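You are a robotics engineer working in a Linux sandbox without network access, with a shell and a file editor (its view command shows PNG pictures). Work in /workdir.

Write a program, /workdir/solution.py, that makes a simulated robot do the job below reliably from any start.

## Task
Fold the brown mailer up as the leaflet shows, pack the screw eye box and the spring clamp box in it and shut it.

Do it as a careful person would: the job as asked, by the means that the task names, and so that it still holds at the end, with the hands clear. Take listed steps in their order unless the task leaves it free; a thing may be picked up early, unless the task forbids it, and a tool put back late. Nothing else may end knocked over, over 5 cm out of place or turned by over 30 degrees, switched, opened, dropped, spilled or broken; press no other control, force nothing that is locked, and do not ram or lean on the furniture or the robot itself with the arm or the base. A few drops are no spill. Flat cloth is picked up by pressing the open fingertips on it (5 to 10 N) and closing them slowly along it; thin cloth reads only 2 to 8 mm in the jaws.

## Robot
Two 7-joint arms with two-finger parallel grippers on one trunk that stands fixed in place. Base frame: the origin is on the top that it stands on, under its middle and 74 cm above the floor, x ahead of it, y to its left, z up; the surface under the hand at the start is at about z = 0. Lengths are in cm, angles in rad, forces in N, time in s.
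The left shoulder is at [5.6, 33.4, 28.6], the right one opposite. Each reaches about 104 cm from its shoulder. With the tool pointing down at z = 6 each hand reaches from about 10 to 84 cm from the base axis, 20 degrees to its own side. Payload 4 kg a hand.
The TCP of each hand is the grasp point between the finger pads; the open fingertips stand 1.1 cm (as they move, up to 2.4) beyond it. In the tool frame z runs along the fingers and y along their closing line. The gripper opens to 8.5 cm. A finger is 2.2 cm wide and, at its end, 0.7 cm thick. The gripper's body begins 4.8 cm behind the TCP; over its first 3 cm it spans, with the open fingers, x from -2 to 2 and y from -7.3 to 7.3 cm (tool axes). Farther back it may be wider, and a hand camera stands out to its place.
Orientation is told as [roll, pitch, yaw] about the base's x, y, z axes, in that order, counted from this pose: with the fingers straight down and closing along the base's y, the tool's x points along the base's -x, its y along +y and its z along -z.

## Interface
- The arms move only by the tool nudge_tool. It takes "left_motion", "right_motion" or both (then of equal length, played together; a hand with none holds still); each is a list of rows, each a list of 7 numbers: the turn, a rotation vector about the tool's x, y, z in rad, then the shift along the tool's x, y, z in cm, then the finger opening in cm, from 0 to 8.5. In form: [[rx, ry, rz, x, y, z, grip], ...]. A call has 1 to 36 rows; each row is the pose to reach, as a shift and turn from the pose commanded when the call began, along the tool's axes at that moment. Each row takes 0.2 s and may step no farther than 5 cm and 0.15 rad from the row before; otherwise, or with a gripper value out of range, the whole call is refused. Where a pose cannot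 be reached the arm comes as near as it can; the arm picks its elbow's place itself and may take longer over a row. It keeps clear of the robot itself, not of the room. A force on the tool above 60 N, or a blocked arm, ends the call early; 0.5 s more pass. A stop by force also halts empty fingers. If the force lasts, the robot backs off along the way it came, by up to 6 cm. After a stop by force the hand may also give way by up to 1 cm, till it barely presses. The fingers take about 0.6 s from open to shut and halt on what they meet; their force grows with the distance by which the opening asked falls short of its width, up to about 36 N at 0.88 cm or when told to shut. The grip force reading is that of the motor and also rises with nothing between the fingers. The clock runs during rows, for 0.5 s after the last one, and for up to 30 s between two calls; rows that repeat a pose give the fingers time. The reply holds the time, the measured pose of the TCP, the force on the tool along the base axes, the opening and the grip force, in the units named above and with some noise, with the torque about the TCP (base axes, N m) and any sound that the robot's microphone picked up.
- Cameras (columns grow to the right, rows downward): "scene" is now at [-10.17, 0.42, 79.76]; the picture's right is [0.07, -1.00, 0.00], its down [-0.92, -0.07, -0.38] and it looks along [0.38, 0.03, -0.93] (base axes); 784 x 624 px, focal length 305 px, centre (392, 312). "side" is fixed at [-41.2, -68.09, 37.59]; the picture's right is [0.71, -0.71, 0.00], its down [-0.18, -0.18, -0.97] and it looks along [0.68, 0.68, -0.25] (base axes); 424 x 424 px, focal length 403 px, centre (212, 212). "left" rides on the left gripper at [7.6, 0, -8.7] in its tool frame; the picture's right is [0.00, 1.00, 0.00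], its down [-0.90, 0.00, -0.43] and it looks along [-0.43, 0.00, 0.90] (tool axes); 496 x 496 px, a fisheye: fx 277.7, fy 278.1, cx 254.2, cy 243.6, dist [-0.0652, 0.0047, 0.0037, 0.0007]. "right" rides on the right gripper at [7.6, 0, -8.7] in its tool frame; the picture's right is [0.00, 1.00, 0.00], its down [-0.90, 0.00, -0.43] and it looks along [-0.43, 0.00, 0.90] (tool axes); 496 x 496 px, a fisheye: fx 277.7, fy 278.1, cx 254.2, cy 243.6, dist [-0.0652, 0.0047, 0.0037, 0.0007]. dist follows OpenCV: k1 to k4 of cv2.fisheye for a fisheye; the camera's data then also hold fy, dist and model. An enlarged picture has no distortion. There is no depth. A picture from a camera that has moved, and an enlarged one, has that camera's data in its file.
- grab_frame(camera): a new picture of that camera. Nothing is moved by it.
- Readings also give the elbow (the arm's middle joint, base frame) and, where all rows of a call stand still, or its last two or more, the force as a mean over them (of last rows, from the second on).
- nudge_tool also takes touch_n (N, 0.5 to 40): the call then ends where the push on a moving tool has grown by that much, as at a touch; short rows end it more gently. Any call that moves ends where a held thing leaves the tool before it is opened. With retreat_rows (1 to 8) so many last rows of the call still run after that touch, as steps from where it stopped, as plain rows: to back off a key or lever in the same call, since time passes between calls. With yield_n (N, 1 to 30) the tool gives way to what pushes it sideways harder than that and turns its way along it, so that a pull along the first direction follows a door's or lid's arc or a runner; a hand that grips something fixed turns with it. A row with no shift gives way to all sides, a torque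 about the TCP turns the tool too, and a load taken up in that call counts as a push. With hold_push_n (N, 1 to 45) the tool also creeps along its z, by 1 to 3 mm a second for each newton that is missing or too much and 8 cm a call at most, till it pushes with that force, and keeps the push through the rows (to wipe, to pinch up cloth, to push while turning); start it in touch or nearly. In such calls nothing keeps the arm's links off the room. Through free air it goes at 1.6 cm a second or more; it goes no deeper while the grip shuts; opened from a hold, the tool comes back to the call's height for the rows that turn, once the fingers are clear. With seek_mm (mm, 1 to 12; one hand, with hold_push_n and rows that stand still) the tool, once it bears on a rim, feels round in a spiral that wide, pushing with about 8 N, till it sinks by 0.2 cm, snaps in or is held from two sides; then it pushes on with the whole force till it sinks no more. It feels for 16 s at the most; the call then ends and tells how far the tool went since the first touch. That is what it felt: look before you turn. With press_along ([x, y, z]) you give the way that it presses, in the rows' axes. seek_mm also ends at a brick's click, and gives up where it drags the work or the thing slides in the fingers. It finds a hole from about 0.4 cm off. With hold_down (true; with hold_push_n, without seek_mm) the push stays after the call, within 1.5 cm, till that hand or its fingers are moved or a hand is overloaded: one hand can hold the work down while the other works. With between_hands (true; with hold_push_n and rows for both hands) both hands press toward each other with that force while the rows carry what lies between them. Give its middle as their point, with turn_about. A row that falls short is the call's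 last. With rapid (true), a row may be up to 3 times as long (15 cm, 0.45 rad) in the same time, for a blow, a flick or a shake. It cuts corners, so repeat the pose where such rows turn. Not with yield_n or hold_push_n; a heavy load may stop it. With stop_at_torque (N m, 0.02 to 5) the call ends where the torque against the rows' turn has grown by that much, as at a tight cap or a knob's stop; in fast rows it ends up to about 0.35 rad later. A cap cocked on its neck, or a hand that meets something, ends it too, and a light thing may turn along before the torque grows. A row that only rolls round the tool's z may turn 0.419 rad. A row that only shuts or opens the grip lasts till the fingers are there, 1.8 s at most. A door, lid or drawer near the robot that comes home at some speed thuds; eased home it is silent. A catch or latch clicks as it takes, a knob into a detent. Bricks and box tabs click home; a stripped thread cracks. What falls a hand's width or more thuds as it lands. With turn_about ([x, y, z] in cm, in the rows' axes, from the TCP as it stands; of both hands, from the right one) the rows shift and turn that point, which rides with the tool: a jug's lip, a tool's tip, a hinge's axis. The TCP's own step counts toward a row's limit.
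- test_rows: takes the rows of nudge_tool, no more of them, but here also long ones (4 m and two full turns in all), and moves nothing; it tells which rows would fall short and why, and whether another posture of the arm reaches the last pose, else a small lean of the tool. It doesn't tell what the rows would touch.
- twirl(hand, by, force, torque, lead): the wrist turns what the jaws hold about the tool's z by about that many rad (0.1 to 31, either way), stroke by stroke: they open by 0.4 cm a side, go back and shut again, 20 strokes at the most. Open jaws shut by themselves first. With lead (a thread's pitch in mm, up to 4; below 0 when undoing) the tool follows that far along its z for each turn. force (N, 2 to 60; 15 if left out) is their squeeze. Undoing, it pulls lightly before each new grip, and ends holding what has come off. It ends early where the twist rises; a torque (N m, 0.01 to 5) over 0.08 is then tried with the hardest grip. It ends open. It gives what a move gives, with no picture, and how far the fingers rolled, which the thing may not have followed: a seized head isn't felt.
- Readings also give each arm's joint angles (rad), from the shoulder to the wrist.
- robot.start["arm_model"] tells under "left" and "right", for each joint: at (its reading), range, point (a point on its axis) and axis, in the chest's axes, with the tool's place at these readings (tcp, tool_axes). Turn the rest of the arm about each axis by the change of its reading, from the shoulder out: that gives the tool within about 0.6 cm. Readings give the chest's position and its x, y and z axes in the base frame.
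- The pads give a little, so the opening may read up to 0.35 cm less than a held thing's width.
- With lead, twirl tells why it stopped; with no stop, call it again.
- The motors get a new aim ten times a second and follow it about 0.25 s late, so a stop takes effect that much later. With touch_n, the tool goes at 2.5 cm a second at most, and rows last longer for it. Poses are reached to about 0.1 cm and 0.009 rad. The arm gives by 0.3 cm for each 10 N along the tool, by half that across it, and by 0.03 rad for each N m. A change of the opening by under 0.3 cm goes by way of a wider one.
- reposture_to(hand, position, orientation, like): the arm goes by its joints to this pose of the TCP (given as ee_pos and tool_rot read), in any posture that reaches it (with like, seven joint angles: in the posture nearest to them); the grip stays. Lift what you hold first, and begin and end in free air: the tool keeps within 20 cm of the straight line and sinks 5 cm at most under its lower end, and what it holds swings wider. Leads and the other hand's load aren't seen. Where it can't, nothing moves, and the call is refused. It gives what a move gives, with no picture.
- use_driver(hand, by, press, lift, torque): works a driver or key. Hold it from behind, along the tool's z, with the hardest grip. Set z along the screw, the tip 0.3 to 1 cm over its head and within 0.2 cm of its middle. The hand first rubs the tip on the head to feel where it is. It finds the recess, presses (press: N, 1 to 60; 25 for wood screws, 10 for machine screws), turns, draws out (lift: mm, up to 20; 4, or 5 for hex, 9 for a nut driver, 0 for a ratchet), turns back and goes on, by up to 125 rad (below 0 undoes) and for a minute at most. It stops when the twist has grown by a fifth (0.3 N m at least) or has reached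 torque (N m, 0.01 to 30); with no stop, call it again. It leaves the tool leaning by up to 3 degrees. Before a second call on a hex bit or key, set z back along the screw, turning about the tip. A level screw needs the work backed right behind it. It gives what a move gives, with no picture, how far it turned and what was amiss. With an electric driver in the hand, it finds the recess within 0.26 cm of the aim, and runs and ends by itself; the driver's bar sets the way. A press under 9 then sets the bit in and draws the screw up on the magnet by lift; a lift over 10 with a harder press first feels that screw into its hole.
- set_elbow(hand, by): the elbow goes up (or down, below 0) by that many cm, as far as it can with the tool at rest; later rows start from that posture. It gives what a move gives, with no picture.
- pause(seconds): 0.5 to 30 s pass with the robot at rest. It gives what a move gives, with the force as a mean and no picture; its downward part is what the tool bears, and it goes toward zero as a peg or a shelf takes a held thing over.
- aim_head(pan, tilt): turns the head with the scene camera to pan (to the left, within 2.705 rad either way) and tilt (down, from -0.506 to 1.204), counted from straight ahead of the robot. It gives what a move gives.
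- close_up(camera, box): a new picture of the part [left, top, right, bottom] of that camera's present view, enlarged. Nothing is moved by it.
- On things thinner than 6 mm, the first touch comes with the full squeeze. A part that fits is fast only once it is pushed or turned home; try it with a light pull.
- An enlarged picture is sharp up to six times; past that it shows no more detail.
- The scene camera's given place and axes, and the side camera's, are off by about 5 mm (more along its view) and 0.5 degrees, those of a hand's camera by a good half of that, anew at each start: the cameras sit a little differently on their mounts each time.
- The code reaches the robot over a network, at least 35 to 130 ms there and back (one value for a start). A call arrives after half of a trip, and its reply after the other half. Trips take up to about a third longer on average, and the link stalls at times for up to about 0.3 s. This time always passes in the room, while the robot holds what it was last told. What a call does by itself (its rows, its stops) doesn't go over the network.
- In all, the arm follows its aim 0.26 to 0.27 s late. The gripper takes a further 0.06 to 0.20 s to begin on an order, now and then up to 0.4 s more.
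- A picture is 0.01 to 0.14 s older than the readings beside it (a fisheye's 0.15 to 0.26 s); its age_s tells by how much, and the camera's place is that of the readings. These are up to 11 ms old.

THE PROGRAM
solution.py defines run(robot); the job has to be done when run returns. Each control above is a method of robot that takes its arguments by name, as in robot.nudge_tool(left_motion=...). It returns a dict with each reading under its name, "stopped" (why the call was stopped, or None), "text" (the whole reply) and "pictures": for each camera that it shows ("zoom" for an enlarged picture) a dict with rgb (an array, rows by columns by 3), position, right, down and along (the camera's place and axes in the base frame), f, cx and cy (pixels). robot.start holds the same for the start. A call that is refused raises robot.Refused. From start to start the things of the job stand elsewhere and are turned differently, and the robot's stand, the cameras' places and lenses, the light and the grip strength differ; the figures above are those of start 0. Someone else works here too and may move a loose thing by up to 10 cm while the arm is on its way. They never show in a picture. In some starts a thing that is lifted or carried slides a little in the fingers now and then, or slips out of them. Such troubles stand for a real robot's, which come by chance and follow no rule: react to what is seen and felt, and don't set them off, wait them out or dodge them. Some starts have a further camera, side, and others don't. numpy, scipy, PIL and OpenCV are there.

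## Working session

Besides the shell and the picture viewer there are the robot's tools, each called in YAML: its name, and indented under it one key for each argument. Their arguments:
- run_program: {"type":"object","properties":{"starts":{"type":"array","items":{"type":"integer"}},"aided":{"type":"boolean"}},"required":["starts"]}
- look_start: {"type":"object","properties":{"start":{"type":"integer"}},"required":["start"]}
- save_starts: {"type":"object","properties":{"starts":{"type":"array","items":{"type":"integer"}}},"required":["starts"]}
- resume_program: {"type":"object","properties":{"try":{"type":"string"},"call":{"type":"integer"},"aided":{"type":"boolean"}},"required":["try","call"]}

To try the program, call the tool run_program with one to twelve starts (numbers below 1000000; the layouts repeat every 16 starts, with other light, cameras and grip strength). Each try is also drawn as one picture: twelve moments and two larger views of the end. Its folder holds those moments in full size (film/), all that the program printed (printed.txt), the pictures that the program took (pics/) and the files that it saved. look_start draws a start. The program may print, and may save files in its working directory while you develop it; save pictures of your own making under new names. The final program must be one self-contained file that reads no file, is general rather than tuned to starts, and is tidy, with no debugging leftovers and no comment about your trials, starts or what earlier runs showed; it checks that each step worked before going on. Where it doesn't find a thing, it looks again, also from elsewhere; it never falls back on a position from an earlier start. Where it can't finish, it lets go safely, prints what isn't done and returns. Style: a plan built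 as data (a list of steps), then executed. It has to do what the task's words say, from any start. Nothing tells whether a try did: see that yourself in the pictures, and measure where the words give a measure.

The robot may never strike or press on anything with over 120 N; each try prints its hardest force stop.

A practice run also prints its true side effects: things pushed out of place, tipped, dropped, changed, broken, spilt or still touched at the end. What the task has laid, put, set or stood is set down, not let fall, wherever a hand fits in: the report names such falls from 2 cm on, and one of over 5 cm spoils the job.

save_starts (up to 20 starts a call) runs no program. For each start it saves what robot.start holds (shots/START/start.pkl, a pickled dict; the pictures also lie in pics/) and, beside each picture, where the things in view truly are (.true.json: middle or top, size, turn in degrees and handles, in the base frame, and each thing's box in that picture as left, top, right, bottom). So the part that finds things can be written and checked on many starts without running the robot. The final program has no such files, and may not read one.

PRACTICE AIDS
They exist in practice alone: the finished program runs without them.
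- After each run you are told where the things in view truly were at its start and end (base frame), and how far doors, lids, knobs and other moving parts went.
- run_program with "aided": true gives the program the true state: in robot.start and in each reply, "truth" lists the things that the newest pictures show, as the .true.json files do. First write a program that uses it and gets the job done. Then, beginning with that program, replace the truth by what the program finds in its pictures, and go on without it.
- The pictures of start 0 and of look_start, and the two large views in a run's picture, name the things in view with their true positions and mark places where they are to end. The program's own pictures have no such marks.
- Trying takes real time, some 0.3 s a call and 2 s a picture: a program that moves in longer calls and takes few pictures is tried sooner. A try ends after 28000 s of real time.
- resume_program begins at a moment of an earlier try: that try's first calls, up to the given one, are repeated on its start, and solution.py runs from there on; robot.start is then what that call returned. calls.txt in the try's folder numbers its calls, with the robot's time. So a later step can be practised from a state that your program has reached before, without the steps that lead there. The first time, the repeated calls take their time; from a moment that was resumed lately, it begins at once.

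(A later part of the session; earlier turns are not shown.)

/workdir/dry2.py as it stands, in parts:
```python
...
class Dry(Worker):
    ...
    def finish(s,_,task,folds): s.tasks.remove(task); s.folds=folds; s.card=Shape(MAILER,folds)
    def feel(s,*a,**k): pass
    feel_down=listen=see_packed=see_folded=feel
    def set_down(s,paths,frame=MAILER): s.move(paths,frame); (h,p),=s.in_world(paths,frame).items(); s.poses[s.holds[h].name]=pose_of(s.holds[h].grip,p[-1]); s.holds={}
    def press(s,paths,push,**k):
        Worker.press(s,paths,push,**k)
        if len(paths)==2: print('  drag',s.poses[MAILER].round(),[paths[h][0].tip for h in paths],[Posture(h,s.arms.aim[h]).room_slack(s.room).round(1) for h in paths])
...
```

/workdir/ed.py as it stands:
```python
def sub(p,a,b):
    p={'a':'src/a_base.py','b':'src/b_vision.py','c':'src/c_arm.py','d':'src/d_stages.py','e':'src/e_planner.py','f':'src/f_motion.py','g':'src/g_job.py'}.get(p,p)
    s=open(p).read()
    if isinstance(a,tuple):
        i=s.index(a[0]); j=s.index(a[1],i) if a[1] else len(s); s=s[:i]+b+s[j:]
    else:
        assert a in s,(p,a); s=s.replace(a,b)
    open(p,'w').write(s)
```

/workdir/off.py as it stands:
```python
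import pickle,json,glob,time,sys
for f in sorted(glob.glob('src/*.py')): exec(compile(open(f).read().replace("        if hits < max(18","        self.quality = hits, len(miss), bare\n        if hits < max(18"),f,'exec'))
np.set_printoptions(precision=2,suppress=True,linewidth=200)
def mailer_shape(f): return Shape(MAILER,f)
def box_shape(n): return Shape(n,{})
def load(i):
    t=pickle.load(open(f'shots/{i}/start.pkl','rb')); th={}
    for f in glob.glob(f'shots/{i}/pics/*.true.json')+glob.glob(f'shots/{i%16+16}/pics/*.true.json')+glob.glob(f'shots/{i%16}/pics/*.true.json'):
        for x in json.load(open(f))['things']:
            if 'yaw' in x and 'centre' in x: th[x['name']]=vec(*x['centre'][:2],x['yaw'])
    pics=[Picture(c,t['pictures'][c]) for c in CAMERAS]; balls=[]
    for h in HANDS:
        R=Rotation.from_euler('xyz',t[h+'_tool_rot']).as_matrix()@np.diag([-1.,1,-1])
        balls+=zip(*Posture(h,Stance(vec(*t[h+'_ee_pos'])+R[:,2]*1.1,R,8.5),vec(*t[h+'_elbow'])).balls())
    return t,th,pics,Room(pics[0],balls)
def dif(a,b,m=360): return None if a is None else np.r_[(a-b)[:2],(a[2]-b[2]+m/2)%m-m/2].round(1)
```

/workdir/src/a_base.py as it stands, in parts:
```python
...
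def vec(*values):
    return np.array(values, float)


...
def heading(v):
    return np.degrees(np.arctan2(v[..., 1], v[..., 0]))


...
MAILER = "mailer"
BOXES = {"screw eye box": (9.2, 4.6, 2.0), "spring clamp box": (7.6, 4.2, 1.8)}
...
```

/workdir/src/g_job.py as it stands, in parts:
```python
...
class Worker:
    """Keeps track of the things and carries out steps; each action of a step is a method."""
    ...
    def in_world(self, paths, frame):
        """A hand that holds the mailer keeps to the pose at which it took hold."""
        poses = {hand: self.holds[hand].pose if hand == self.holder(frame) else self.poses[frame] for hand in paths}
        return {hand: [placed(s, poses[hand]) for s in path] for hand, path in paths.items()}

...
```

```bash
cd /workdir && sed -E 's/ walls//; s/\.0\b//g' /tmp/dr2_a.txt | cut -c1-140 | paste -sd'|' | fold -w 4000
```

```text
320 0 ok 591 s 2 620|A setback: an arm's way is blocked.|15 15 ok 555 s 1 820 757|321 1 ok 423 s 1 336|322 2 ok 474 s 2 336|323 3 ok 539 s 1 443|324 4 ok 702 s 1 923|325 5 ok 555 s 1 472|326 6 UNDONE 218 s 0 draw draw draw draw draw draw draw draw draw draw draw draw draw draw draw draw|327 7 ok 418 s 1 342|328 8 ok 465 s 1 485|329 9 ok 531 s 1 472|330 10 ok 591 s 1 578|331 11 ok 561 s 1 616|333 13 UNDONE 224 s 1 draw draw draw draw draw draw draw draw draw draw draw draw draw draw draw draw|332 12 ok 553 s 1 576|334 14 ok 529 s 2 523|335 15 ok 562 s 1 894|337 1 ok 415 s 1 325|336 0 ok 603 s 1 518|338 2 ok 504 s 1 377|339 3 ok 490 s 1 420|341 5 ok 554 s 1 514|340 4 ok 674 s 2 974|342 6 UNDONE 223 s 1 draw draw draw draw draw draw draw draw draw draw draw draw draw draw draw draw|344 8 ok 460 s 2 511|343 7 ok 417 s 1 330|345 9 ok 559 s 0 494|346 10 ok 570 s 1 538|347 11 ok 504 s 1 484|348 12 ok 536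 s 1 632|349 13 UNDONE 221 s 2 draw draw draw draw draw draw draw draw draw draw draw draw draw draw draw draw|350 14 ok 521 s 0 524|351 15 ok 650 s 1 999|352 0 ok 597 s 1 552|353 1 ok 431 s 1 335|354 2 ok 506 s 1 393|355 3 ok 476 s 1 414|357 5 ok 550 s 1 473|356 4 ok 672 s 1 924|358 6 UNDONE 219 s 1 draw draw draw draw draw draw draw draw draw draw draw draw draw draw draw draw|359 7 ok 414 s 1 342|360 8 ok 484 s 1 516|361 9 ok 571 s 1 553|362 10 ok 588 s 1 611|363 11 ok 505 s 0 533|364 12 ok 552 s 1 641|365 13 UNDONE 216 s 1 draw draw draw draw draw draw draw draw draw draw draw draw draw draw draw draw|366 14 ok 511 s 1 475|367 15 ok 616 s 1 926|369 1 ok 415 s 2 339|368 0 ok 611 s 1 624|370 2 ok 504 s 1 400|371 3 ok 547 s 1 442|373 5 ok 558 s 1 501|372 4 ok 654 s 1 STAND [-0.64 -0.47 -4.33] 885|374 6 UNDONE 237 s 0 draw draw draw draw draw draw draw draw draw draw draw draw draw draw draw draw|375 7 ok 417 s 1 342|376 8 ok 468 s 1 459|377 9 ok 537 s 1 479|378 10 ok 572 s 1 533|379 11 ok 506 s 1 482|380 12 ok 530 s 1 612|381 13 UNDONE 218 s 1 draw draw draw draw draw draw draw draw draw draw draw draw draw draw draw draw|382 14 ok 513 s 1 478|383 15 ok 726 s 2 859|384 0 ok 645 s 1 636|385 1 ok 415 s 1 326|387 3 ok 547 s 1 481|386 2 ok 488 s 1 336|389 5 ok 587 s 1 STAND [-3.39  1.6   0.11] 532|388 4 ok 658 s 2 870|390 6 UNDONE 219 s 1 draw draw draw draw draw draw draw draw draw draw draw draw draw draw draw draw|392 8 ok 469 s 1 510|391 7 ok 410 s 1 335|393 9 ok 560 s 1 480|394 10 ok 599 s 1 622|395 11 ok 502 s 0 484|396 12 ok 553 s 1 634|397 13 UNDONE 216 s 2 draw draw draw draw draw draw draw draw draw draw draw draw draw draw draw draw|398 14 UNDONE 255 s 1 draw draw draw draw draw draw draw draw draw draw draw draw draw draw draw draw|399 15 ok 655 s 1 920
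```

```bash
cd /workdir && sed -n 235,420p src/d_stages.py
```

```text
        step("move", work=astride(5.3, 6.6, 5.8), pace=0.5),
        step("move", work=[astride(*row) for row in (
            (5.3, 4.8, 5.4), (5.2, 3.2, 4.6), (5.8, 2, 3.7), (7, 1, 2.5), (8, 0.9, 1.5), (8.6, 0.9, 0.7),
            (8.95, 0.9, 0), (8.95, 0.9, 0))], pace=2),
        step("move", work=[above(opened(pinch, 1.3), z) for z in (0.9, 0.9, 0.9, 2.4)] + [pinch] * 3, pace=1),
        step("move", work=[above(pinch, 1.2), above(opened(pinch, 1), 0.9), above(opened(pinch, 1), 0.8)], pace=0.25),
        step("move", work=[above(opened(pinch, 2.5), z) for z in (0.8, 0.8, 7.5)] + [above(top, 7.5), above(top, 6.8)]),
        step("press", work=top, push=(0, 0, -16)),
        step("move", work=above(top, 9)),
        step("listen", sound="click"),
    ]
    after = {**folds, ("outer", side): 90, ("top", side): 90, ("inner", side): 90}
    sweep = np.vstack([card_points(folds, {**folds, ("outer", side): 90}),
                       rolled_points(card_points(folds), side, pivot, roll)])
    return Stage(steps, after, sweep, True, True)


def box_grip(name, lean, end):
    """A grip across a small box, in its frame; the camera and the lean are toward this end."""
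    offset = 1.4 if lean < 25 else 0
    grip = stance((offset, 0, 0.35 + 1.1 * sin(lean)), tool(0, lean), BOXES[name][1] - 1)
    return swung(grip, rz(end), vec(0, 0, 0))


def pick_box(name, grip, height):
    width = BOXES[name][1]
    wide = opened(grip, width + 2.6)
    return [step("reach", work=above(wide, 7), frame=name),
            step("look", frame=name),
            step("go_astride", work=wide, frame=name),
            step("move", work=[opened(grip, width + 0.6), grip, grip], frame=name),
            step("move", work=above(grip, height), frame=name, pace=2),
            step("take", work=grip, frame=name)]


def slide_box(name, way, camera, lean):
    """Draws a box toward this heading under the shut fingertips."""
    top = stance((0, 0, BOXES[name][2] + 1.1 * sin(lean)), rz(way) @ tool(camera, lean))
    end = shifted(top, rz(way) @ vec(7, 0, 0))
    return [step("reach", work=above(top, 7), frame=name),
            step("look", frame=name),
            step("move", work=shifted(top, UP), frame=name),
            step("press", work=top, frame=name, push=(0, 0, -5)),
            step("move", work=[end, above(end, 7)], frame=name, pace=1, bearing=True)]


def pack(folds, side, name, u, lean):
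    """The two boxes lie side by side and well back, so that the flap can pass in front of them."""
    down = shifted(placed(box_grip(name, lean, 0), vec(u, 0.9, -90)), CARD * UP)
    free = opened(down, BOXES[name][1] + 0.6)
    steps = [
        step("reach", work=shifted(down, (0, -3.2, 8))),
        step("look"),
        step("set_down", work=[shifted(down, (0, -0.7, 7)), shifted(down, (0, -0.7, 3)), free]),
        step("move", work=shifted(free, (0, -1.2, 8)), pace=2),
        step("see_packed", name=name),
    ]
    return Stage(steps, folds, card_points(folds), False, False)


LID_HINGE = vec(0, 5.4, 5.65)


def on_lid(s, lid):
    """A stance given from the hinge of the upright lid, with the lid tilted forward."""
    return shifted(swung(s, rx(lid), vec(0, 0, 0)), LID_HINGE)


def flap(folds, side):
    """The flap is pinched from the side and turned; it keeps enough spring to hold the lid shut."""
    def pinch(angle, grip=0.0, draw=0):
        s = swung(stance((4, 0, 12.7), tool(0, 55), grip), rx(angle), vec(0, 0, 10.4))
        return shifted(on_lid(s, 0), draw=draw)

    steps = [
        step("reach", work=pinch(0, 6, 7)),
        step("look"),
        step("move", work=[pinch(0, 6, 7), pinch(0, 6), pinch(0, 2), pinch(0), pinch(0)]),
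        step("feel", work=pinch(0), what="flap"),
        step("move", work=[pinch(a) for a in range(14, 113, 14)]),
        step("wait", seconds=1.5),
        step("feel", work=pinch(112), what="flap"),
        step("move", work=[pinch(a) for a in range(98, -11, -27)] + [pinch(0, 3)] * 3 + [pinch(0, 3, 7)]),
    ]
    return Stage(steps, {**folds, "flap": 12}, card_points(folds), True, True)


def over_lid(lid, radius, gap=0.0):
    """The shut fingers bear on the lid, this far from its hinge."""
    return stance(LID_HINGE + rx(lid) @ vec(-3.5, 0.15 + gap, radius) + [0, 1.1, 0.1], tool(-90, -14))


def wings(folds, side):
    """Both hands fold the wings in and tilt the lid, and one presses it down. The wings then hold it ajar."""
    def wing(angle, lid=0, grip=0.0, draw=0.0):
        s = swung(stance((10.8, 0, 5.8), tool(0), grip), rz(-angle), vec(8.2, 0, 0))
        return shifted(on_lid(s, lid), draw=draw)

    def both(action, path, **options):
        return step(action, work=path, hold=[mirrored(s) for s in path], **options)

    after = {**folds, "front": 90, "back": 90, "lid": 66, ("wing", 1): 90, ("wing", -1): 90}
    drawn = wing(90, 42, 2.5, 4.2)
    away = [wing(90, 42, 2.5)] * 3 + [drawn, shifted(drawn, (4.5, 0, 0.5), grip=1)]
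    steps = [
        both("reach", [wing(0, 0, 4.5, 6)]),
        step("look"),
        both("move", [wing(0, 0, 4.5, 6), wing(0, 0, 4.5), wing(0, 0, 1.5), wing(0), wing(0)]),
        both("feel", [wing(0)], what="wing"),
        both("move", [wing(a) for a in (15, 30, 45, 60, 75, 93)]
             + [wing(93, 10), wing(93, 20), wing(92, 31), wing(90, 42)]),
        step("move", hold=[mirrored(s) for s in away]
             + [stance((-13, 2, 14), tool(-90, -5)), over_lid(42, 7.5, 2), over_lid(42, 7.5)], pace=3),
        step("move", work=away + [stance((12, -9, 16.5), tool(-90, 8))], pace=3),
        step("move", hold=[over_lid(50, 7)] + [over_lid(lid, 6.6) for lid in (60, 73, 86)], pace=0.6),
        step("wait", seconds=1.5),
        step("move", hold=[over_lid(60, 6.6), over_lid(60, 5, 3)], pace=1.5),
        step("see_folded", folds=after, crease="lid", least=46),
    ]
    return Stage(steps, after, card_points(folds), False, False)


def flap_edge(folds):
    rotation, shift = panel_frames(folds)["flap"]
    return rotation @ vec(0, 26, CARD / 2) + shift


def shut(folds, side):
    """One hand backs the mailer while the other pushes the flap's edge in over the front wall.
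    That hand then bears on the wall, and the flap slides down its fingers as the lid is pressed."""
    def guide(v, z, back=-4):
        """The shut fingers, with their rear face at v."""
        return stance((2.8, v - 1.1, z + 0.2), tool(-90, 14, back))

    def backstop(gap, z=3.2):
        return stance((-0.5, 6.6 + gap, z), tool(-90, -14, 4), 8.5)

    after = {**folds, "lid": 90, "flap": 90}
    steps = [
        step("reach", work=guide(-11.7, 13.9, 10), hold=backstop(1.5, 9)),
        step("look"),
        step("move", hold=[backstop(1.5), backstop(0)], pace=1.5),
        step("meet_flap", work=[guide(-11.7, 9.5, 10), guide(-9, 9.2, 10), guide(-7.7, 8, 7), guide(-6.9, 6.2, 3),
                                guide(-4.4, 6)], edge=(0, -8.7, 10.9), shares=(1, 1, 0.6, 0, 0)),
        step("expect", folds={**folds, "lid": 40, "flap": 50}),
        step("press", work=guide(-4.4, 5.55), push=(0, 0, -18), yielding=False),
        step("move", hold=[backstop(1.5), backstop(1.5, 9), over_lid(42, 6.6, 2), over_lid(42, 6.6)], pace=2.5),
        step("move", hold=[over_lid(lid, 6.6) for lid in (55, 66, 77)], pace=0.6),
        step("move", work=[guide(-4.5, 6.3), guide(-6.5, 7), guide(-7, 11)], pace=1.5),
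        step("move", hold=over_lid(88, 6.6), pace=0.5),
        step("press", hold=over_lid(90, 6.6), push=(0, 0, -12)),
        step("wait", seconds=1.5),
        step("feel_down", hold=over_lid(90, 6.6, 0.1), what="lid"),
        step("move", hold=over_lid(90, 6.6, 5), pace=1.5),
        step("see_folded", folds=after, crease="lid", least=82),
    ]
    return Stage(steps, after, card_points(folds), False, False)


def choices(**options):
    return [dict(zip(options, values)) for values in itertools.product(*options.values())]


# Tasks of equal rank may be done in either order.
JOB = [
    Task(1, "raise the front wall", front_wall, choices(side=(1, -1), lean=(6, 22))),
    Task(2, "raise the back wall", back_wall, choices(side=(1, -1))),
    Task(3, "crease both walls", creases, choices(side=(1, -1))),
    Task(4, "fold in the right ears", ears, choices(side=[1])),
    Task(4, "fold in the left ears", ears, choices(side=[-1])),
    Task(5, "roll in the right wall", side_wall, choices(side=[1])),
    Task(5, "roll in the left wall", side_wall, choices(side=[-1])),
    Task(6, "pack the screw eye box", pack, choices(side=[1], name=["screw eye box"], u=[-2.7], lean=(5, 20))),
    Task(7, "pack the spring clamp box", pack, choices(side=[1], name=["spring clamp box"], u=[3.3], lean=(5, 20))),
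    Task(8, "fold the flap", flap, choices(side=(1, -1))),
    Task(9, "tuck in the wings", wings, choices(side=(1, -1))),
    Task(10, "tuck in the flap and shut the lid", shut, choices(side=(1, -1))),
]
```

```bash
cd /workdir && cat > y3.py <<'E'
exec(open('off.py').read())
for L in range(16):
    o=[]
    for i in [L,L+16,*range(320+L,400,16)]:
        t,th,pics,room=load(i)
        o.append('+'.join('%d:%d'%(heading(n),d) for n,d in room.walls) or '-')
    print(L,*o)
E
python3 y3.py
```

```text
0 0:64 0:64 0:63+-90:97 0:65 0:65 0:63 0:63
1 180:29 180:29 180:28 180:29 180:28 180:29+90:71 180:29
2 -179:29+90:95 180:29 -178:29+91:93 180:30 180:30 180:30 180:28
3 -45:44 -45:45 -45:44 -44:45 -44:45 -45:44 -45:43
4 0:65 0:63 0:62 0:63+-90:87 0:63 0:66 0:64+-90:87
5 -45:43 -45:45 -45:44 -45:43 -45:44 -45:43 -47:42
6 180:35 180:34 - 180:35 180:34 - 179:33
7 180:30 180:30+90:78 178:29 180:29 180:29 180:28 -179:29
8 179:32 180:34 179:33 180:34+90:88 180:34 180:34 180:34
9 180:32 180:34 180:31 - 180:34 180:33 179:34
10 -45:45 -45:44 -45:44 -45:45 -44:44 -45:45 -45:42
11 - 180:34 180:34 180:34 - 180:33 -
12 0:63 1:64 0:66 0:64 0:64 0:63 0:64
13 180:33 180:33+90:83 179:33 180:34+90:82 90:84 180:32 90:81+180:33
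14 - 180:34 180:33+90:96 - 180:35 180:34 -91:44
15 0:64 0:63 0:63 0:64 0:63 0:64+-90:96 0:63
```

```bash
cd /workdir && python3 - <<'E'
from ed import sub
sub('dry2.py',"    def feel(s,*a,**k): pass\n","""    def feel(s,*a,**k): pass
    def move(s,paths,frame=MAILER,pace=4.0,bearing=False):
        Worker.move(s,paths,frame,pace,bearing)
        if bearing and frame in BOXES: (h,p),=s.in_world(paths,frame).items(); s.poses[frame]=vec(*p[0].tip[:2],s.poses[frame][2])
""")
E
./dr2 326 333 342 349 358 365 374 381 390 397 398 | sed -E 's/ walls//; s/\.0\b//g' | cut -c1-140; ./mk 10 6
```

```text
326 6 ok 496 s 0 draw 549
333 13 ok 481 s 1 draw 472
342 6 ok 492 s 1 draw 549
349 13 ok 483 s 2 draw 461
358 6 ok 489 s 1 draw 549
365 13 ok 491 s 1 draw 463
374 6 ok 506 s 0 draw 595
381 13 ok 517 s 1 draw 416
390 6 ok 488 s 1 draw 521
397 13 ok 486 s 2 draw 505
398 14 ok 620 s 1 draw 643
00:59:05
```

run_program:
  starts: [500015,500012,351,383,398,340]
  aided: true

```text
start 500015: the program ran to its end; ended at 859 s after 503 calls; force stops 0; side effects: none; picture: runs/081_start500015/film.png
truly, at the start (base frame, cm): brown mailer middle [19.5, 4.0, 0.2], turned 46.0 degrees; screw eye box middle [19.5, 37.4, 1.0], turned 152.0 degrees; brown mailer inside top [19.2, 4.3, 0.3], turned 46.0 degrees; spring clamp box middle [18.6, -34.1, 0.9], turned 35.0 degrees; leaflet middle [45.3, -4.7, 13.3], turned -95.0 degrees; brown mailer right inner wall middle [32.3, 17.0, 0.2], turned to 0.0 degrees (shut 90.0, open 0.0); brown mailer right wall top middle [30.2, 14.9, 0.2], turned to 0.0 degrees (shut 90.0, open 0.0); brown mailer right outer wall middle [28.0, 12.7, 0.2], turned to -0.0 degrees (shut 90.0, open 0.0); brown mailer right front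 ear middle [33.2, 6.5, 0.2], turned to -0.0 degrees (shut 90.0, open 0.0); brown mailer right back ear middle [21.7, 17.7, 0.2], turned to 0.0 degrees (shut 90.0, open 0.0); brown mailer front wall middle [25.3, -1.7, 0.2], turned to 0.0 degrees (shut 90.0, open 0.0); brown mailer right lid wing middle [15.1, 22.7, 0.2], turned to 0.0 degrees (shut 90.0, open 0.0); brown mailer left front ear middle [17.3, -9.7, 0.2], turned to -0.0 degrees (shut 90.0, open 0.0); brown mailer back wall middle [13.7, 9.7, 0.2], turned to -0.0 degrees (shut 90.0, open 0.0)
truly, at the end (base frame, cm): brown mailer middle [18.9, -1.4, 0.2], turned 79.0 degrees; screw eye box middle [17.9, -5.2, 1.3], turned 166.0 degrees; brown mailer inside top [18.5, -1.3, 0.3], turned 79.0 degrees; spring clamp box middle [18.9, 1.5, 1.2], turned -13.0 degrees; brown mailer right wall top middle [20.6, 7.5, 5.7], turned to 84.4 degrees (shut 90.0, open 0.0); brown mailer right lid wing middle [20.4, 6.7, 3.4], turned to 88.8 degrees (shut 90.0, open 0.0); brown mailer right inner wall middle [20.5, 7.1, 3.0], turned to 94.8 degrees (shut 90.0, open 0.0); brown mailer right outer wall middle [20.7, 7.8, 2.9], turned to 89.5 degrees (shut 90.0, open 0.0); brown mailer right back ear middle [17.7, 8.1, 2.7], turned to 89.5 degrees (shut 90.0, open 0.0); brown mailer left wall top middle [17.2, -10.2, 5.7], turned to 81.2 degrees (shut 90.0, open 0.0); brown mailer right front ear middle [23.7, 6.9, 2.8], turned to 89.5 degrees (shut 90.0, open 0.0); brown mailer lid middle [18.9, -1.4, 5.4], turned to 91.1 degrees (shut 90.0, open 0.0); brown mailer left front ear middle [20.3, -10.8, 2.8], turned to 89.5 degrees (shut 90.0, open 0.0); leaflet middle [45.3, -4.7, 13.3], turned -95.0 degrees; brown mailer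 left lid wing middle [17.3, -9.4, 3.4], turned to 88.8 degrees (shut 90.0, open 0.0); brown mailer left inner wall middle [17.3, -9.8, 3.1], turned to 98.0 degrees (shut 90.0, open 0.0)
truly, parts that move: brown mailer right inner wall turns from 90 (shut) to 0 (open) degrees: 0 at the start, 0 to 98.4 on the way, 94.8 at the end; brown mailer right wall top turns from 90 (shut) to 0 (open) degrees: 0 at the start, -0.2 to 84.5 on the way, 84.4 at the end; brown mailer right outer wall turns from 90 (shut) to 0 (open) degrees: -0 at the start, -0.4 to 90.5 on the way, 89.5 at the end; brown mailer right front ear turns from 90 (shut) to 0 (open) degrees: -0 at the start, -30.4 to 163.8 on the way, 89.5 at the end; brown mailer right back ear turns from 90 (shut) to 0 (open) degrees: 0 at the start, -70.4 to 157 on the way, 89.5 at the end; brown mailer front wall turns from 90 (shut) to 0 (open) degrees: 0 at the start, 0 to 149.8 on the way, 88.2 at the end; brown mailer right lid wing turns from 90 (shut) to 0 (open) degrees: 0 at the start, -0.7 to 89.7 on the way, 88.8 at the end; brown mailer left front ear turns from 90 (shut) to 0 (open) degrees: -0 at the start, -30.4 to 157.7 on the way, 89.5 at the end
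The mailer is packed and shut.

start 500012: the program ran to its end; ended at 782 s after 450 calls; force stops 0; side effects: none; picture: runs/081_start500012/film.png
truly, at the start (base frame, cm): brown mailer middle [21.4, 1.7, 0.2], turned 92.0 degrees; screw eye box middle [17.0, 37.5, 1.0], turned 147.0 degrees; brown mailer inside top [21.0, 1.7, 0.3], turned 92.0 degrees; spring clamp box middle [28.3, -35.4, 0.9], turned 3.0 degrees; leaflet middle [49.4, 1.3, 13.3], turned -96.0 degrees; brown mailer right front ear middle [28.9, 13.4, 0.2], turned to -0.0 degrees (shut 90.0, open 0.0); brown mailer right inner wall middle [20.6, 19.9, 0.2], turned to 0.0 degrees (shut 90.0, open 0.0); brown mailer right wall top middle [20.8, 16.9, 0.2], turned to 0.0 degrees (shut 90.0, open 0.0); brown mailer right outer wall middle [20.9, 13.8, 0.2], turned to -0.0 degrees (shut 90.0, open 0.0); brown mailer left front ear middle [29.9, -9.3, 0.2], turned to -0.0 degrees (shut 90.0, open 0.0); brown mailer front wall middle [29.5, 2.1, 0.2], turned to 0.0 degrees (shut 90.0, open 0.0); brown mailer left inner wall middle [22.2, -16.5, 0.2], turned to 0.0 degrees (shut 90.0, open 0.0); brown mailer left wall top middle [22.0, -13.5, 0.2], turned to 0.0 degrees (shut 90.0, open 0.0); brown mailer left outer wall middle [21.9, -10.4, 0.2], turned to -0.0 degrees (shut 90.0, open 0.0); brown mailer right back ear middle [12.9, 12.7, 0.2], turned to 0.0 degrees (shut 90.0, open 0.0)
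truly, at the end (base frame, cm): brown mailer middle [21.9, 4.0, 0.2], turned 100.0 degrees; screw eye box middle [22.0, 1.1, 1.3], turned -170.0 degrees; brown mailer inside top [21.5, 3.9, 0.3], turned 100.0 degrees; spring clamp box middle [20.2, 7.1, 1.2], turned 9.0 degrees; brown mailer left wall top middle [23.4, -4.9, 5.7], turned to 81.4 degrees (shut 90.0, open 0.0); brown mailer left lid wing middle [23.3, -4.1, 3.4], turned to 88.8 degrees (shut 90.0, open 0.0); brown mailer left inner wall middle [23.4, -4.5, 3.1], turned to 97.8 degrees (shut 90.0, open 0.0); brown mailer left outer wall middle [23.5, -5.2, 2.9], turned to 89.5 degrees (shut 90.0, open 0.0); brown mailer left back ear middle [20.5, -5.4, 2.7], turned to 89.5 degrees (shut 90.0, open 0.0); brown mailer left front ear middle [26.5, -4.4, 2.8], turned to 89.5 degrees (shut 90.0, open 0.0); brown mailer lid middle [21.9, 4.0, 5.4], turned to 91.1 degrees (shut 90.0, open 0.0); brown mailer back wall middle [16.6, 3.1, 2.9], turned to 91.4 degrees (shut 90.0, open 0.0); brown mailer right wall top middle [20.4, 12.9, 5.7], turned to 83.3 degrees (shut 90.0, open 0.0); brown mailer front wall middle [27.3, 4.9, 2.9], turned to 89.0 degrees (shut 90.0, open 0.0); brown mailer tuck flap middle [27.0, 4.8, 2.8], turned to 88.4 degrees (shut 90.0, open 0.0); brown mailer right front ear middle [23.4, 13.4, 2.8], turned to 89.5 degrees (shut 90.0, open 0.0)
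truly, parts that move: brown mailer right front ear turns from 90 (shut) to 0 (open) degrees: -0 at the start, -31.4 to 163 on the way, 89.5 at the end; brown mailer right inner wall turns from 90 (shut) to 0 (open) degrees: 0 at the start, 0 to 99.5 on the way, 95.9 at the end; brown mailer right wall top turns from 90 (shut) to 0 (open) degrees: 0 at the start, -0.2 to 83.3 on the way, 83.3 at the end; brown mailer right outer wall turns from 90 (shut) to 0 (open) degrees: -0 at the start, -0.2 to 90.4 on the way, 89.5 at the end; brown mailer left front ear turns from 90 (shut) to 0 (open) degrees: -0 at the start, -31.4 to 161.5 on the way, 89.5 at the end; brown mailer front wall turns from 90 (shut) to 0 (open) degrees: 0 at the start, 0 to 150.1 on the way, 89 at the end; brown mailer left inner wall turns from 90 (shut) to 0 (open) degrees: 0 at the start, 0 to 105.3 on the way, 97.8 at the end; brown mailer left wall top turns from 90 (shut) to 0 (open) degrees: 0 at the start, 0 to 81.4 on the way, 81.4 at the end
A setback: the back crease did not take.
The mailer is packed and shut.

start 351: the program ran to its end; ended at 990 s after 548 calls; force stops 2, the hardest at 72 N; side effects: none; picture: runs/081_start351/film.png
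truly, at the start (base frame, cm): brown mailer middle [19.5, 4.0, 0.2], turned 46.0 degrees; screw eye box middle [19.5, 37.4, 1.0], turned 152.0 degrees; brown mailer inside top [19.2, 4.3, 0.3], turned 46.0 degrees; spring clamp box middle [18.6, -34.1, 0.9], turned 35.0 degrees; leaflet middle [45.3, -4.7, 13.3], turned -95.0 degrees; brown mailer right inner wall middle [32.3, 17.0, 0.2], turned to 0.0 degrees (shut 90.0, open 0.0); brown mailer front wall middle [25.3, -1.7, 0.2], turned to 0.0 degrees (shut 90.0, open 0.0); brown mailer right wall top middle [30.2, 14.9, 0.2], turned to 0.0 degrees (shut 90.0, open 0.0); brown mailer right front ear middle [33.2, 6.5, 0.2], turned to -0.0 degrees (shut 90.0, open 0.0); brown mailer right outer wall middle [28.0, 12.7, 0.2], turned to -0.0 degrees (shut 90.0, open 0.0); brown mailer left front ear middle [17.3, -9.7, 0.2], turned to -0.0 degrees (shut 90.0, open 0.0); brown mailer right back ear middle [21.7, 17.7, 0.2], turned to 0.0 degrees (shut 90.0, open 0.0); brown mailer left outer wall middle [11.1, -4.6, 0.2], turned to -0.0 degrees (shut 90.0, open 0.0); brown mailer right lid wing middle [15.1, 22.7, 0.2], turned to 0.0 degrees (shut 90.0, open 0.0); brown mailer left wall top middle [8.9, -6.8, 0.2], turned to 0.0 degrees (shut 90.0, open 0.0); brown mailer back wall middle [13.7, 9.7, 0.2], turned to -0.0 degrees (shut 90.0, open 0.0)
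truly, at the end (base frame, cm): brown mailer middle [18.8, -1.5, 0.2], turned 80.0 degrees; screw eye box middle [17.8, -5.1, 1.3], turned 166.0 degrees; brown mailer inside top [18.5, -1.4, 0.3], turned 80.0 degrees; spring clamp box middle [19.0, 1.4, 1.2], turned -10.0 degrees; brown mailer right wall top middle [20.4, 7.4, 5.7], turned to 82.5 degrees (shut 90.0, open 0.0); brown mailer right lid wing middle [20.2, 6.6, 3.4], turned to 88.8 degrees (shut 90.0, open 0.0); brown mailer left wall top middle [17.3, -10.4, 5.7], turned to 81.4 degrees (shut 90.0, open 0.0); brown mailer right inner wall middle [20.3, 7.0, 3.0], turned to 96.7 degrees (shut 90.0, open 0.0); brown mailer right outer wall middle [20.4, 7.7, 2.9], turned to 89.5 degrees (shut 90.0, open 0.0); brown mailer right back ear middle [17.4, 7.9, 2.7], turned to 89.5 degrees (shut 90.0, open 0.0); brown mailer right front ear middle [23.4, 6.8, 2.8], turned to 89.5 degrees (shut 90.0, open 0.0); brown mailer lid middle [18.8, -1.5, 5.4], turned to 91.1 degrees (shut 90.0, open 0.0); brown mailer left front ear middle [20.4, -10.9, 2.8], turned to 89.5 degrees (shut 90.0, open 0.0); leaflet middle [45.3, -4.7, 13.3], turned -95.0 degrees; brown mailer left lid wing middle [17.4, -9.6, 3.4], turned to 88.8 degrees (shut 90.0, open 0.0); brown mailer left inner wall middle [17.4, -10.0, 3.1], turned to 97.8 degrees (shut 90.0, open 0.0)
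truly, parts that move: brown mailer right inner wall turns from 90 (shut) to 0 (open) degrees: 0 at the start, 0 to 109.2 on the way, 96.7 at the end; brown mailer front wall turns from 90 (shut) to 0 (open) degrees: 0 at the start, 0 to 149.7 on the way, 88.4 at the end; brown mailer right wall top turns from 90 (shut) to 0 (open) degrees: 0 at the start, 0 to 97.6 on the way, 82.5 at the end; brown mailer right front ear turns from 90 (shut) to 0 (open) degrees: -0 at the start, -30.1 to 165.5 on the way, 89.5 at the end; brown mailer right outer wall turns from 90 (shut) to 0 (open) degrees: -0 at the start, -0 to 90.5 on the way, 89.5 at the end; brown mailer left front ear turns from 90 (shut) to 0 (open) degrees: -0 at the start, -30.1 to 162 on the way, 89.5 at the end; brown mailer right back ear turns from 90 (shut) to 0 (open) degrees: 0 at the start, -67.8 to 154.5 on the way, 89.5 at the end; brown mailer left outer wall turns from 90 (shut) to 0 (open) degrees: -0 at the start, -0 to 90.5 on the way, 89.5 at the end
A setback: an arm stopped short (stopped in row 4 (right hand): the force on the tool passed its limit at 62 N (the readings are from after the stop); the commanded pose is now the measured one).
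A setback: an arm stopped short (stopped in row 4 (right hand): the force on the tool passed its limit at 72 N (the readings are from after the stop); the commanded pose is now the measured one).
The mailer is packed and shut.

start 383: the program ran to its end; ended at 966 s after 537 calls; force stops 0; side effects: none; picture: runs/081_start383/film.png
truly, at the start (base frame, cm): brown mailer middle [19.5, 4.0, 0.2], turned 46.0 degrees; screw eye box middle [19.5, 37.4, 1.0], turned 152.0 degrees; brown mailer inside top [19.2, 4.3, 0.3], turned 46.0 degrees; spring clamp box middle [18.6, -34.1, 0.9], turned 35.0 degrees; leaflet middle [45.3, -4.7, 13.3], turned -95.0 degrees; brown mailer right inner wall middle [32.3, 17.0, 0.2], turned to 0.0 degrees (shut 90.0, open 0.0); brown mailer right wall top middle [30.2, 14.9, 0.2], turned to 0.0 degrees (shut 90.0, open 0.0); brown mailer right outer wall middle [28.0, 12.7, 0.2], turned to -0.0 degrees (shut 90.0, open 0.0); brown mailer right front ear middle [33.2, 6.5, 0.2], turned to -0.0 degrees (shut 90.0, open 0.0); brown mailer front wall middle [25.3, -1.7, 0.2], turned to 0.0 degrees (shut 90.0, open 0.0); brown mailer right back ear middle [21.7, 17.7, 0.2], turned to 0.0 degrees (shut 90.0, open 0.0); brown mailer left front ear middle [17.3, -9.7, 0.2], turned to -0.0 degrees (shut 90.0, open 0.0); brown mailer right lid wing middle [15.1, 22.7, 0.2], turned to 0.0 degrees (shut 90.0, open 0.0)
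truly, at the end (base frame, cm): brown mailer middle [21.3, 2.0, 0.2], turned 93.0 degrees; screw eye box middle [21.1, -1.2, 1.3], turned 0.0 degrees; brown mailer inside top [20.9, 1.9, 0.3], turned 93.0 degrees; spring clamp box middle [20.8, 5.2, 1.2], turned 2.0 degrees; brown mailer left wall top middle [21.8, -7.0, 5.7], turned to 81.7 degrees (shut 90.0, open 0.0); brown mailer left lid wing middle [21.7, -6.3, 3.4], turned to 88.8 degrees (shut 90.0, open 0.0); brown mailer left inner wall middle [21.8, -6.7, 3.1], turned to 97.5 degrees (shut 90.0, open 0.0); brown mailer left outer wall middle [21.8, -7.4, 2.9], turned to 89.5 degrees (shut 90.0, open 0.0); brown mailer left back ear middle [18.8, -7.2, 2.7], turned to 89.5 degrees (shut 90.0, open 0.0); brown mailer left front ear middle [24.9, -6.9, 2.8], turned to 89.5 degrees (shut 90.0, open 0.0); brown mailer lid middle [21.3, 2.0, 5.4], turned to 91.1 degrees (shut 90.0, open 0.0); brown mailer right wall top middle [20.8, 11.0, 5.7], turned to 81.3 degrees (shut 90.0, open 0.0); brown mailer right front ear middle [23.9, 11.1, 2.8], turned to 89.5 degrees (shut 90.0, open 0.0); brown mailer back wall middle [16.0, 1.7, 2.9], turned to 91.4 degrees (shut 90.0, open 0.0); brown mailer front wall middle [26.7, 2.3, 2.9], turned to 89.0 degrees (shut 90.0, open 0.0); brown mailer tuck flap middle [26.4, 2.2, 2.8], turned to 88.4 degrees (shut 90.0, open 0.0)
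truly, parts that move: brown mailer right inner wall turns from 90 (shut) to 0 (open) degrees: 0 at the start, 0 to 101.2 on the way, 97.9 at the end; brown mailer right wall top turns from 90 (shut) to 0 (open) degrees: 0 at the start, -0.2 to 81.3 on the way, 81.3 at the end; brown mailer right outer wall turns from 90 (shut) to 0 (open) degrees: -0 at the start, -0 to 90.4 on the way, 89.5 at the end; brown mailer right front ear turns from 90 (shut) to 0 (open) degrees: -0 at the start, -32.9 to 161.6 on the way, 89.5 at the end; brown mailer front wall turns from 90 (shut) to 0 (open) degrees: 0 at the start, 0 to 150.4 on the way, 89 at the end; brown mailer right back ear turns from 90 (shut) to 0 (open) degrees: 0 at the start, -69.5 to 156.7 on the way, 89.5 at the end; brown mailer left front ear turns from 90 (shut) to 0 (open) degrees: -0 at the start, -32.9 to 160 on the way, 89.5 at the end; brown mailer right lid wing turns from 90 (shut) to 0 (open) degrees: 0 at the start, 0 to 89.7 on the way, 88.9 at the end
A setback: the screw eye box is not between the fingers.
A setback: the screw eye box is not between the fingers.
The mailer is packed and shut.

start 398: the program ran to its end; ended at 791 s after 482 calls; force stops 0; side effects: none; picture: runs/081_start398/film.png
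truly, at the start (base frame, cm): brown mailer middle [19.6, -5.9, 0.2], turned 108.0 degrees; screw eye box middle [28.7, -35.0, 1.0], turned 116.0 degrees; brown mailer inside top [19.2, -6.0, 0.3], turned 108.0 degrees; spring clamp box middle [18.8, 28.5, 0.9], turned -30.0 degrees; brown mailer left inner wall middle [25.2, -23.2, 0.2], turned to 0.0 degrees (shut 90.0, open 0.0); brown mailer left wall top middle [24.3, -20.3, 0.2], turned to 0.0 degrees (shut 90.0, open 0.0); brown mailer left front ear middle [30.7, -14.2, 0.2], turned to -0.0 degrees (shut 90.0, open 0.0); brown mailer left outer wall middle [23.3, -17.4, 0.2], turned to -0.0 degrees (shut 90.0, open 0.0); brown mailer left back ear middle [15.5, -19.2, 0.2], turned to 0.0 degrees (shut 90.0, open 0.0); brown mailer front wall middle [27.3, -3.4, 0.2], turned to 0.0 degrees (shut 90.0, open 0.0); brown mailer right front ear middle [23.6, 7.4, 0.2], turned to -0.0 degrees (shut 90.0, open 0.0)
truly, at the end (base frame, cm): brown mailer middle [27.9, 9.7, 0.2], turned 93.0 degrees; screw eye box middle [27.8, 6.5, 1.3], turned 0.0 degrees; brown mailer inside top [27.5, 9.7, 0.3], turned 93.0 degrees; spring clamp box middle [27.7, 12.8, 1.2], turned 2.0 degrees; brown mailer lid middle [27.9, 9.7, 5.4], turned to 91.1 degrees (shut 90.0, open 0.0); brown mailer right wall top middle [27.4, 18.7, 5.7], turned to 82.7 degrees (shut 90.0, open 0.0); brown mailer back wall middle [22.6, 9.4, 2.9], turned to 91.4 degrees (shut 90.0, open 0.0); brown mailer left wall top middle [28.3, 0.7, 5.7], turned to 81.1 degrees (shut 90.0, open 0.0); brown mailer right back ear middle [24.5, 18.5, 2.7], turned to 89.5 degrees (shut 90.0, open 0.0); brown mailer right inner wall middle [27.5, 18.3, 3.0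], turned to 96.5 degrees (shut 90.0, open 0.0); brown mailer right front ear middle [30.5, 18.8, 2.8], turned to 89.5 degrees (shut 90.0, open 0.0); brown mailer left lid wing middle [28.3, 1.4, 3.4], turned to 88.8 degrees (shut 90.0, open 0.0); brown mailer right outer wall middle [27.4, 19.0, 2.9], turned to 89.5 degrees (shut 90.0, open 0.0); brown mailer left back ear middle [25.3, 0.5, 2.7], turned to 89.5 degrees (shut 90.0, open 0.0); brown mailer left inner wall middle [28.3, 1.0, 3.1], turned to 98.1 degrees (shut 90.0, open 0.0); brown mailer tuck flap middle [33.0, 9.9, 2.8], turned to 88.4 degrees (shut 90.0, open 0.0)
truly, parts that move: brown mailer left inner wall turns from 90 (shut) to 0 (open) degrees: 0 at the start, 0 to 107.8 on the way, 98.1 at the end; brown mailer left wall top turns from 90 (shut) to 0 (open) degrees: 0 at the start, -0.2 to 82.3 on the way, 81.1 at the end; brown mailer left front ear turns from 90 (shut) to 0 (open) degrees: -0 at the start, -31.4 to 157.7 on the way, 89.5 at the end; brown mailer left outer wall turns from 90 (shut) to 0 (open) degrees: -0 at the start, -0 to 90.4 on the way, 89.6 at the end; brown mailer left back ear turns from 90 (shut) to 0 (open) degrees: 0 at the start, -71 to 161.2 on the way, 89.5 at the end; brown mailer front wall turns from 90 (shut) to 0 (open) degrees: 0 at the start, 0 to 150.1 on the way, 89 at the end; brown mailer right front ear turns from 90 (shut) to 0 (open) degrees: -0 at the start, -31.4 to 160.8 on the way, 89.5 at the end; brown mailer back wall turns from 90 (shut) to 0 (open) degrees: -0 at the start, -0 to 160.3 on the way, 91.4 at the end
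The mailer is packed and shut.

start 340: the program ran to its end; ended at 887 s after 537 calls; force stops 0; side effects: none; picture: runs/081_start340/film.png
truly, at the start (base frame, cm): brown mailer middle [10.4, 14.2, 0.2], turned -93.0 degrees; screw eye box middle [21.9, 37.4, 1.0], turned -122.0 degrees; brown mailer inside top [10.8, 14.2, 0.3], turned -93.0 degrees; spring clamp box middle [24.9, -23.0, 0.9], turned -160.0 degrees; leaflet middle [45.1, -1.4, 13.3], turned -100.0 degrees; brown mailer right lid wing middle [26.0, 3.1, 0.2], turned to 0.0 degrees (shut 90.0, open 0.0); brown mailer tuck flap middle [34.1, 12.9, 0.2], turned to -0.0 degrees (shut 90.0, open 0.0); brown mailer lid middle [26.5, 13.3, 0.2], turned to -0.0 degrees (shut 90.0, open 0.0); brown mailer right back ear middle [17.8, 2.4, 0.2], turned to 0.0 degrees (shut 90.0, open 0.0); brown mailer back wall middle [18.5, 13.7, 0.2], turned to -0.0 degrees (shut 90.0, open 0.0); brown mailer left lid wing middle [27.2, 23.5, 0.2], turned to 0.0 degrees (shut 90.0, open 0.0); brown mailer right outer wall middle [9.7, 2.1, 0.2], turned to -0.0 degrees (shut 90.0, open 0.0); brown mailer right wall top middle [9.5, -1.0, 0.2], turned to 0.0 degrees (shut 90.0, open 0.0); brown mailer right inner wall middle [9.4, -4.0, 0.2], turned to 0.0 degrees (shut 90.0, open 0.0); brown mailer left back ear middle [19.0, 25.1, 0.2], turned to 0.0 degrees (shut 90.0, open 0.0)
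truly, at the end (base frame, cm): brown mailer middle [17.9, -1.8, 0.2], turned 93.0 degrees; screw eye box middle [17.6, -4.3, 1.3], turned -177.0 degrees; brown mailer inside top [17.5, -1.8, 0.3], turned 93.0 degrees; spring clamp box middle [17.3, 1.4, 1.2], turned 2.0 degrees; brown mailer left wall top middle [18.3, -10.8, 5.7], turned to 80.9 degrees (shut 90.0, open 0.0); brown mailer left lid wing middle [18.2, -10.0, 3.4], turned to 88.8 degrees (shut 90.0, open 0.0); brown mailer left inner wall middle [18.3, -10.4, 3.1], turned to 98.3 degrees (shut 90.0, open 0.0); brown mailer left outer wall middle [18.3, -11.1, 2.9], turned to 89.6 degrees (shut 90.0, open 0.0); brown mailer left back ear middle [15.3, -10.9, 2.7], turned to 89.5 degrees (shut 90.0, open 0.0); brown mailer lid middle [17.9, -1.8, 5.4], turned to 91.1 degrees (shut 90.0, open 0.0); brown mailer left front ear middle [21.4, -10.6, 2.8], turned to 89.5 degrees (shut 90.0, open 0.0); brown mailer right wall top middle [17.5, 7.3, 5.7], turned to 85.3 degrees (shut 90.0, open 0.0); leaflet middle [45.1, -1.4, 13.3], turned -100.0 degrees; brown mailer back wall middle [12.6, -2.0, 2.9], turned to 91.4 degrees (shut 90.0, open 0.0); brown mailer front wall middle [23.3, -1.5, 2.9], turned to 88.8 degrees (shut 90.0, open 0.0); brown mailer tuck flap middle [23.0, -1.5, 2.8], turned to 88.4 degrees (shut 90.0, open 0.0)
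truly, parts that move: brown mailer right lid wing turns from 90 (shut) to 0 (open) degrees: 0 at the start, -0.6 to 89.5 on the way, 88.8 at the end; brown mailer tuck flap turns from 90 (shut) to 0 (open) degrees: -0 at the start, -2.4 to 111.1 on the way, 88.4 at the end; brown mailer lid turns from 90 (shut) to 0 (open) degrees: -0 at the start, -3 to 91.2 on the way, 91.1 at the end; brown mailer right back ear turns from 90 (shut) to 0 (open) degrees: 0 at the start, -69 to 151.6 on the way, 89.5 at the end; brown mailer back wall turns from 90 (shut) to 0 (open) degrees: -0 at the start, -0.1 to 159.6 on the way, 91.4 at the end; brown mailer left lid wing turns from 90 (shut) to 0 (open) degrees: 0 at the start, -0.1 to 89.5 on the way, 88.8 at the end; brown mailer right outer wall turns from 90 (shut) to 0 (open) degrees: -0 at the start, -0 to 90.4 on the way, 89.5 at the end; brown mailer right wall top turns from 90 (shut) to 0 (open) degrees: 0 at the start, -0.1 to 85.5 on the way, 85.3 at the end
The mailer is packed and shut.
```

```bash
cd /workdir && ./sm 081 130 | grep -v "^END"
```

```text
== runs/081_start340
== runs/081_start351
   ! 253 stopped in row 4 (right hand): the force on the tool passed its limit at 62 N (the readings are from after the stop); the
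TROUBLE 253 roll in the right wall move an arm stopped short (stopped in row 4 (right hand): the force on the tool passed its limi
   unseen 261 spring clamp box (np.int64(16), 18, 0)
   unseen 264 spring clamp box (np.int64(15), 22, 0)
   ! 303 stopped in row 4 (right hand): the force on the tool passed its limit at 72 N (the readings are from after the stop); the
TROUBLE 303 roll in the right wall move an arm stopped short (stopped in row 4 (right hand): the force on the tool passed its limi
== runs/081_start383
TROUBLE 28 raise the front wall feel the screw eye box is not between the fingers
TROUBLE 53 raise the front wall feel the screw eye box is not between the fingers
== runs/081_start398
== runs/081_start500012
TROUBLE 101 raise the back wall see_folded the back crease did not take
== runs/081_start500015
```

```bash
cd /workdir && ./ln 081 351 228 256 170; echo ...; ./ln 081 351 285 304 170; echo; echo; ./ln 081 383 8 54 150
```

```text
#229 R[-3 3 1.3] g4.1 err[0.5 0.1 -0.4] BW=85 LBE=161 
#231 R[-7 0.4 6.6] g4.0 err[0.5 -0 -0.4] LBE=92 
#232 R[-8.9 1.6 2.3] F[-4 0 2] g0.4 
#233 R[-12.8 -9.2 2.4] 
#234 R[-5.9 -3 2.3] LFE=162 
#236 R[-10 -1.4 7] LFE=90 
#237 R[-8.9 -2 2.3] F[-4 0 0] g0.4 
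#238 R[-8.7 -1.9 7] g2.0 
#239 R[-10 -1.1 8.9] L[5.3 -5.4 1.6] g0.3 gf19 
#239 finish fold in the left ears 
#242 reach R[-16.1 10.6 12.1] 
#245 look err[0.5 -0 -0.4] 272/343,0.02
#246 R[-22 -0.1 6.2] err[0.5 0.1 -0.4] BW=91 
#247 R[-21.2 -0.3 2.2] L[5.4 -5.5 3.7] g0.3 gf19 FW=83 ROW=4 
#248 R[-20.5 -0.3 2.7] F[-2 1 0] LOW=3 
#249 R[-18.8 -0.6 3] F[-2 -1 0] L[5.4 -5.4 1.5] F[2 1 0] g0.3 gf19 err[0.5 -0 0.6] FW=90 LIW=10 LOW=22 LWT=11 ROW=1 
#250 R[-10.4 -0.2 9.2] err[0.5 -0 -0.4] LIW=6 LOW=87 LWT=6 
#251 R[-4.3 -1 6.8] F[0 -1 2] err[0.5 -0 -0.4] LIW=11 LOW=90 LWT=71 
#252 R[-7.8 -1.1 6.6] g5.9 err[0.5 -0 -0.4] LOW=82 LWT=82 
 ! 253 stopped in row 4 (right hand): the force on the tool passed its limit at 62 N (the readings are from after the stop); the commanded pose is now the measured one
TROUBLE 253 roll in the right wall an arm stopped short (stopped in row 4 (right hand): the force on the tool passed its limit at 62 N (the readings are from after the st
#253 R[-8.1 -1.1 5] g4.9 err[0.5 -0 -0.4] LIW=25 LOW=89 
 seen/true LOW -57/51 LWT 0/48 LIW 0/17
 unseen 261 spring clamp box (np.int64(16), 18, 0)
 unseen 264 spring clamp box (np.int64(15), 22, 0)
...
#285 L[5.9 -5.4 1.3] F[0 0 2] g0.3 FW=90 
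#285 take L[5.9 -5.4 1.3] F[0 0 2] g0.3 gf19 
#287 carry err[0.3 -0.1 -0.5] 
#292 reach R[-16.2 10 11.9] 
 seen/true TF -24/-0 LOW 70/50 LWT 11/48 LIW -0/17
#295 look err[-0.1 0.1 -0.4] 249/299,0.00
#296 R[-22.5 0 6.5] BW=92 
#297 R[-21.8 -0 2.3] L[6 -5.4 3.6] g0.3 gf19 FW=83 ROW=4 
#298 R[-20.7 -0.1 2.8] 
#299 R[-19.3 -0.1 3.3] L[5.8 -5.4 1.4] g0.3 gf19 FW=90 ROW=1 
#300 R[-10.7 0 9.3] LOW=56 
#301 R[-4.7 -0.7 6.6] LIW=22 LOW=83 LWT=71 
#302 R[-8.1 -0.7 6.7] g5.8 LOW=75 LWT=76 
 ! 303 stopped in row 4 (right hand): the force on the tool passed its limit at 72 N (the readings are from after the stop); the commanded pose is now the measured one
TROUBLE 303 roll in the right wall an arm stopped short (stopped in row 4 (right hand): the force on the tool passed its limit at 72 N (the readings are from after the st
#303 R[-8.1 -0.8 5.7] F[-2 2 11] g3.1 LIW=15 LOW=79 LWT=91 
 seen/true LOW 80/51 LWT 0/51 LIW -10/17


#12 reach R[-0.2 0 7] g7.2 
#15 look err[-0.2 -0 -0.4] 126/126,0.00
#17 go_astride R[-0.2 -0 1] g7.2 
#18 R[0.1 -0.1 1] g4.6 
#19 R[0 0 3.9] g4.6 
#19 take R[0 0 3.9] g4.6 gf21 
 ! 21 stopped (right hand): the held thing left the tool; the commanded pose is now the measured one
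TROUBLE 28 raise the front wall feel the screw eye box is not between the fingers
#28 feel R[41.1 -2.3 4] g3.5 
#28 reach R[41.1 -2.3 4] g3.5 
#40 reach L[-1.5 0.2 7] g7.3 
#43 look err[0 0 0.2] 150/166,0.00
#45 go_astride L[-1.4 0.1 0.6] g7.3 
#46 L[-1.4 -0 0.7] g4.6 
#47 L[-1.4 -0 4] F[0 0 -2] g4.6 
#47 take L[-1.4 -0 4] F[0 0 -2] g4.6 gf19 
 ! 51 stopped (left hand): the held thing left the tool; the commanded pose is now the measured one
TROUBLE 53 raise the front wall feel the screw eye box is not between the fingers
#53 feel L[42.1 1.5 4] F[0 0 2] g3.6 
#53 reach L[42.1 1.5 4] F[0 0 2] g3.6 
```

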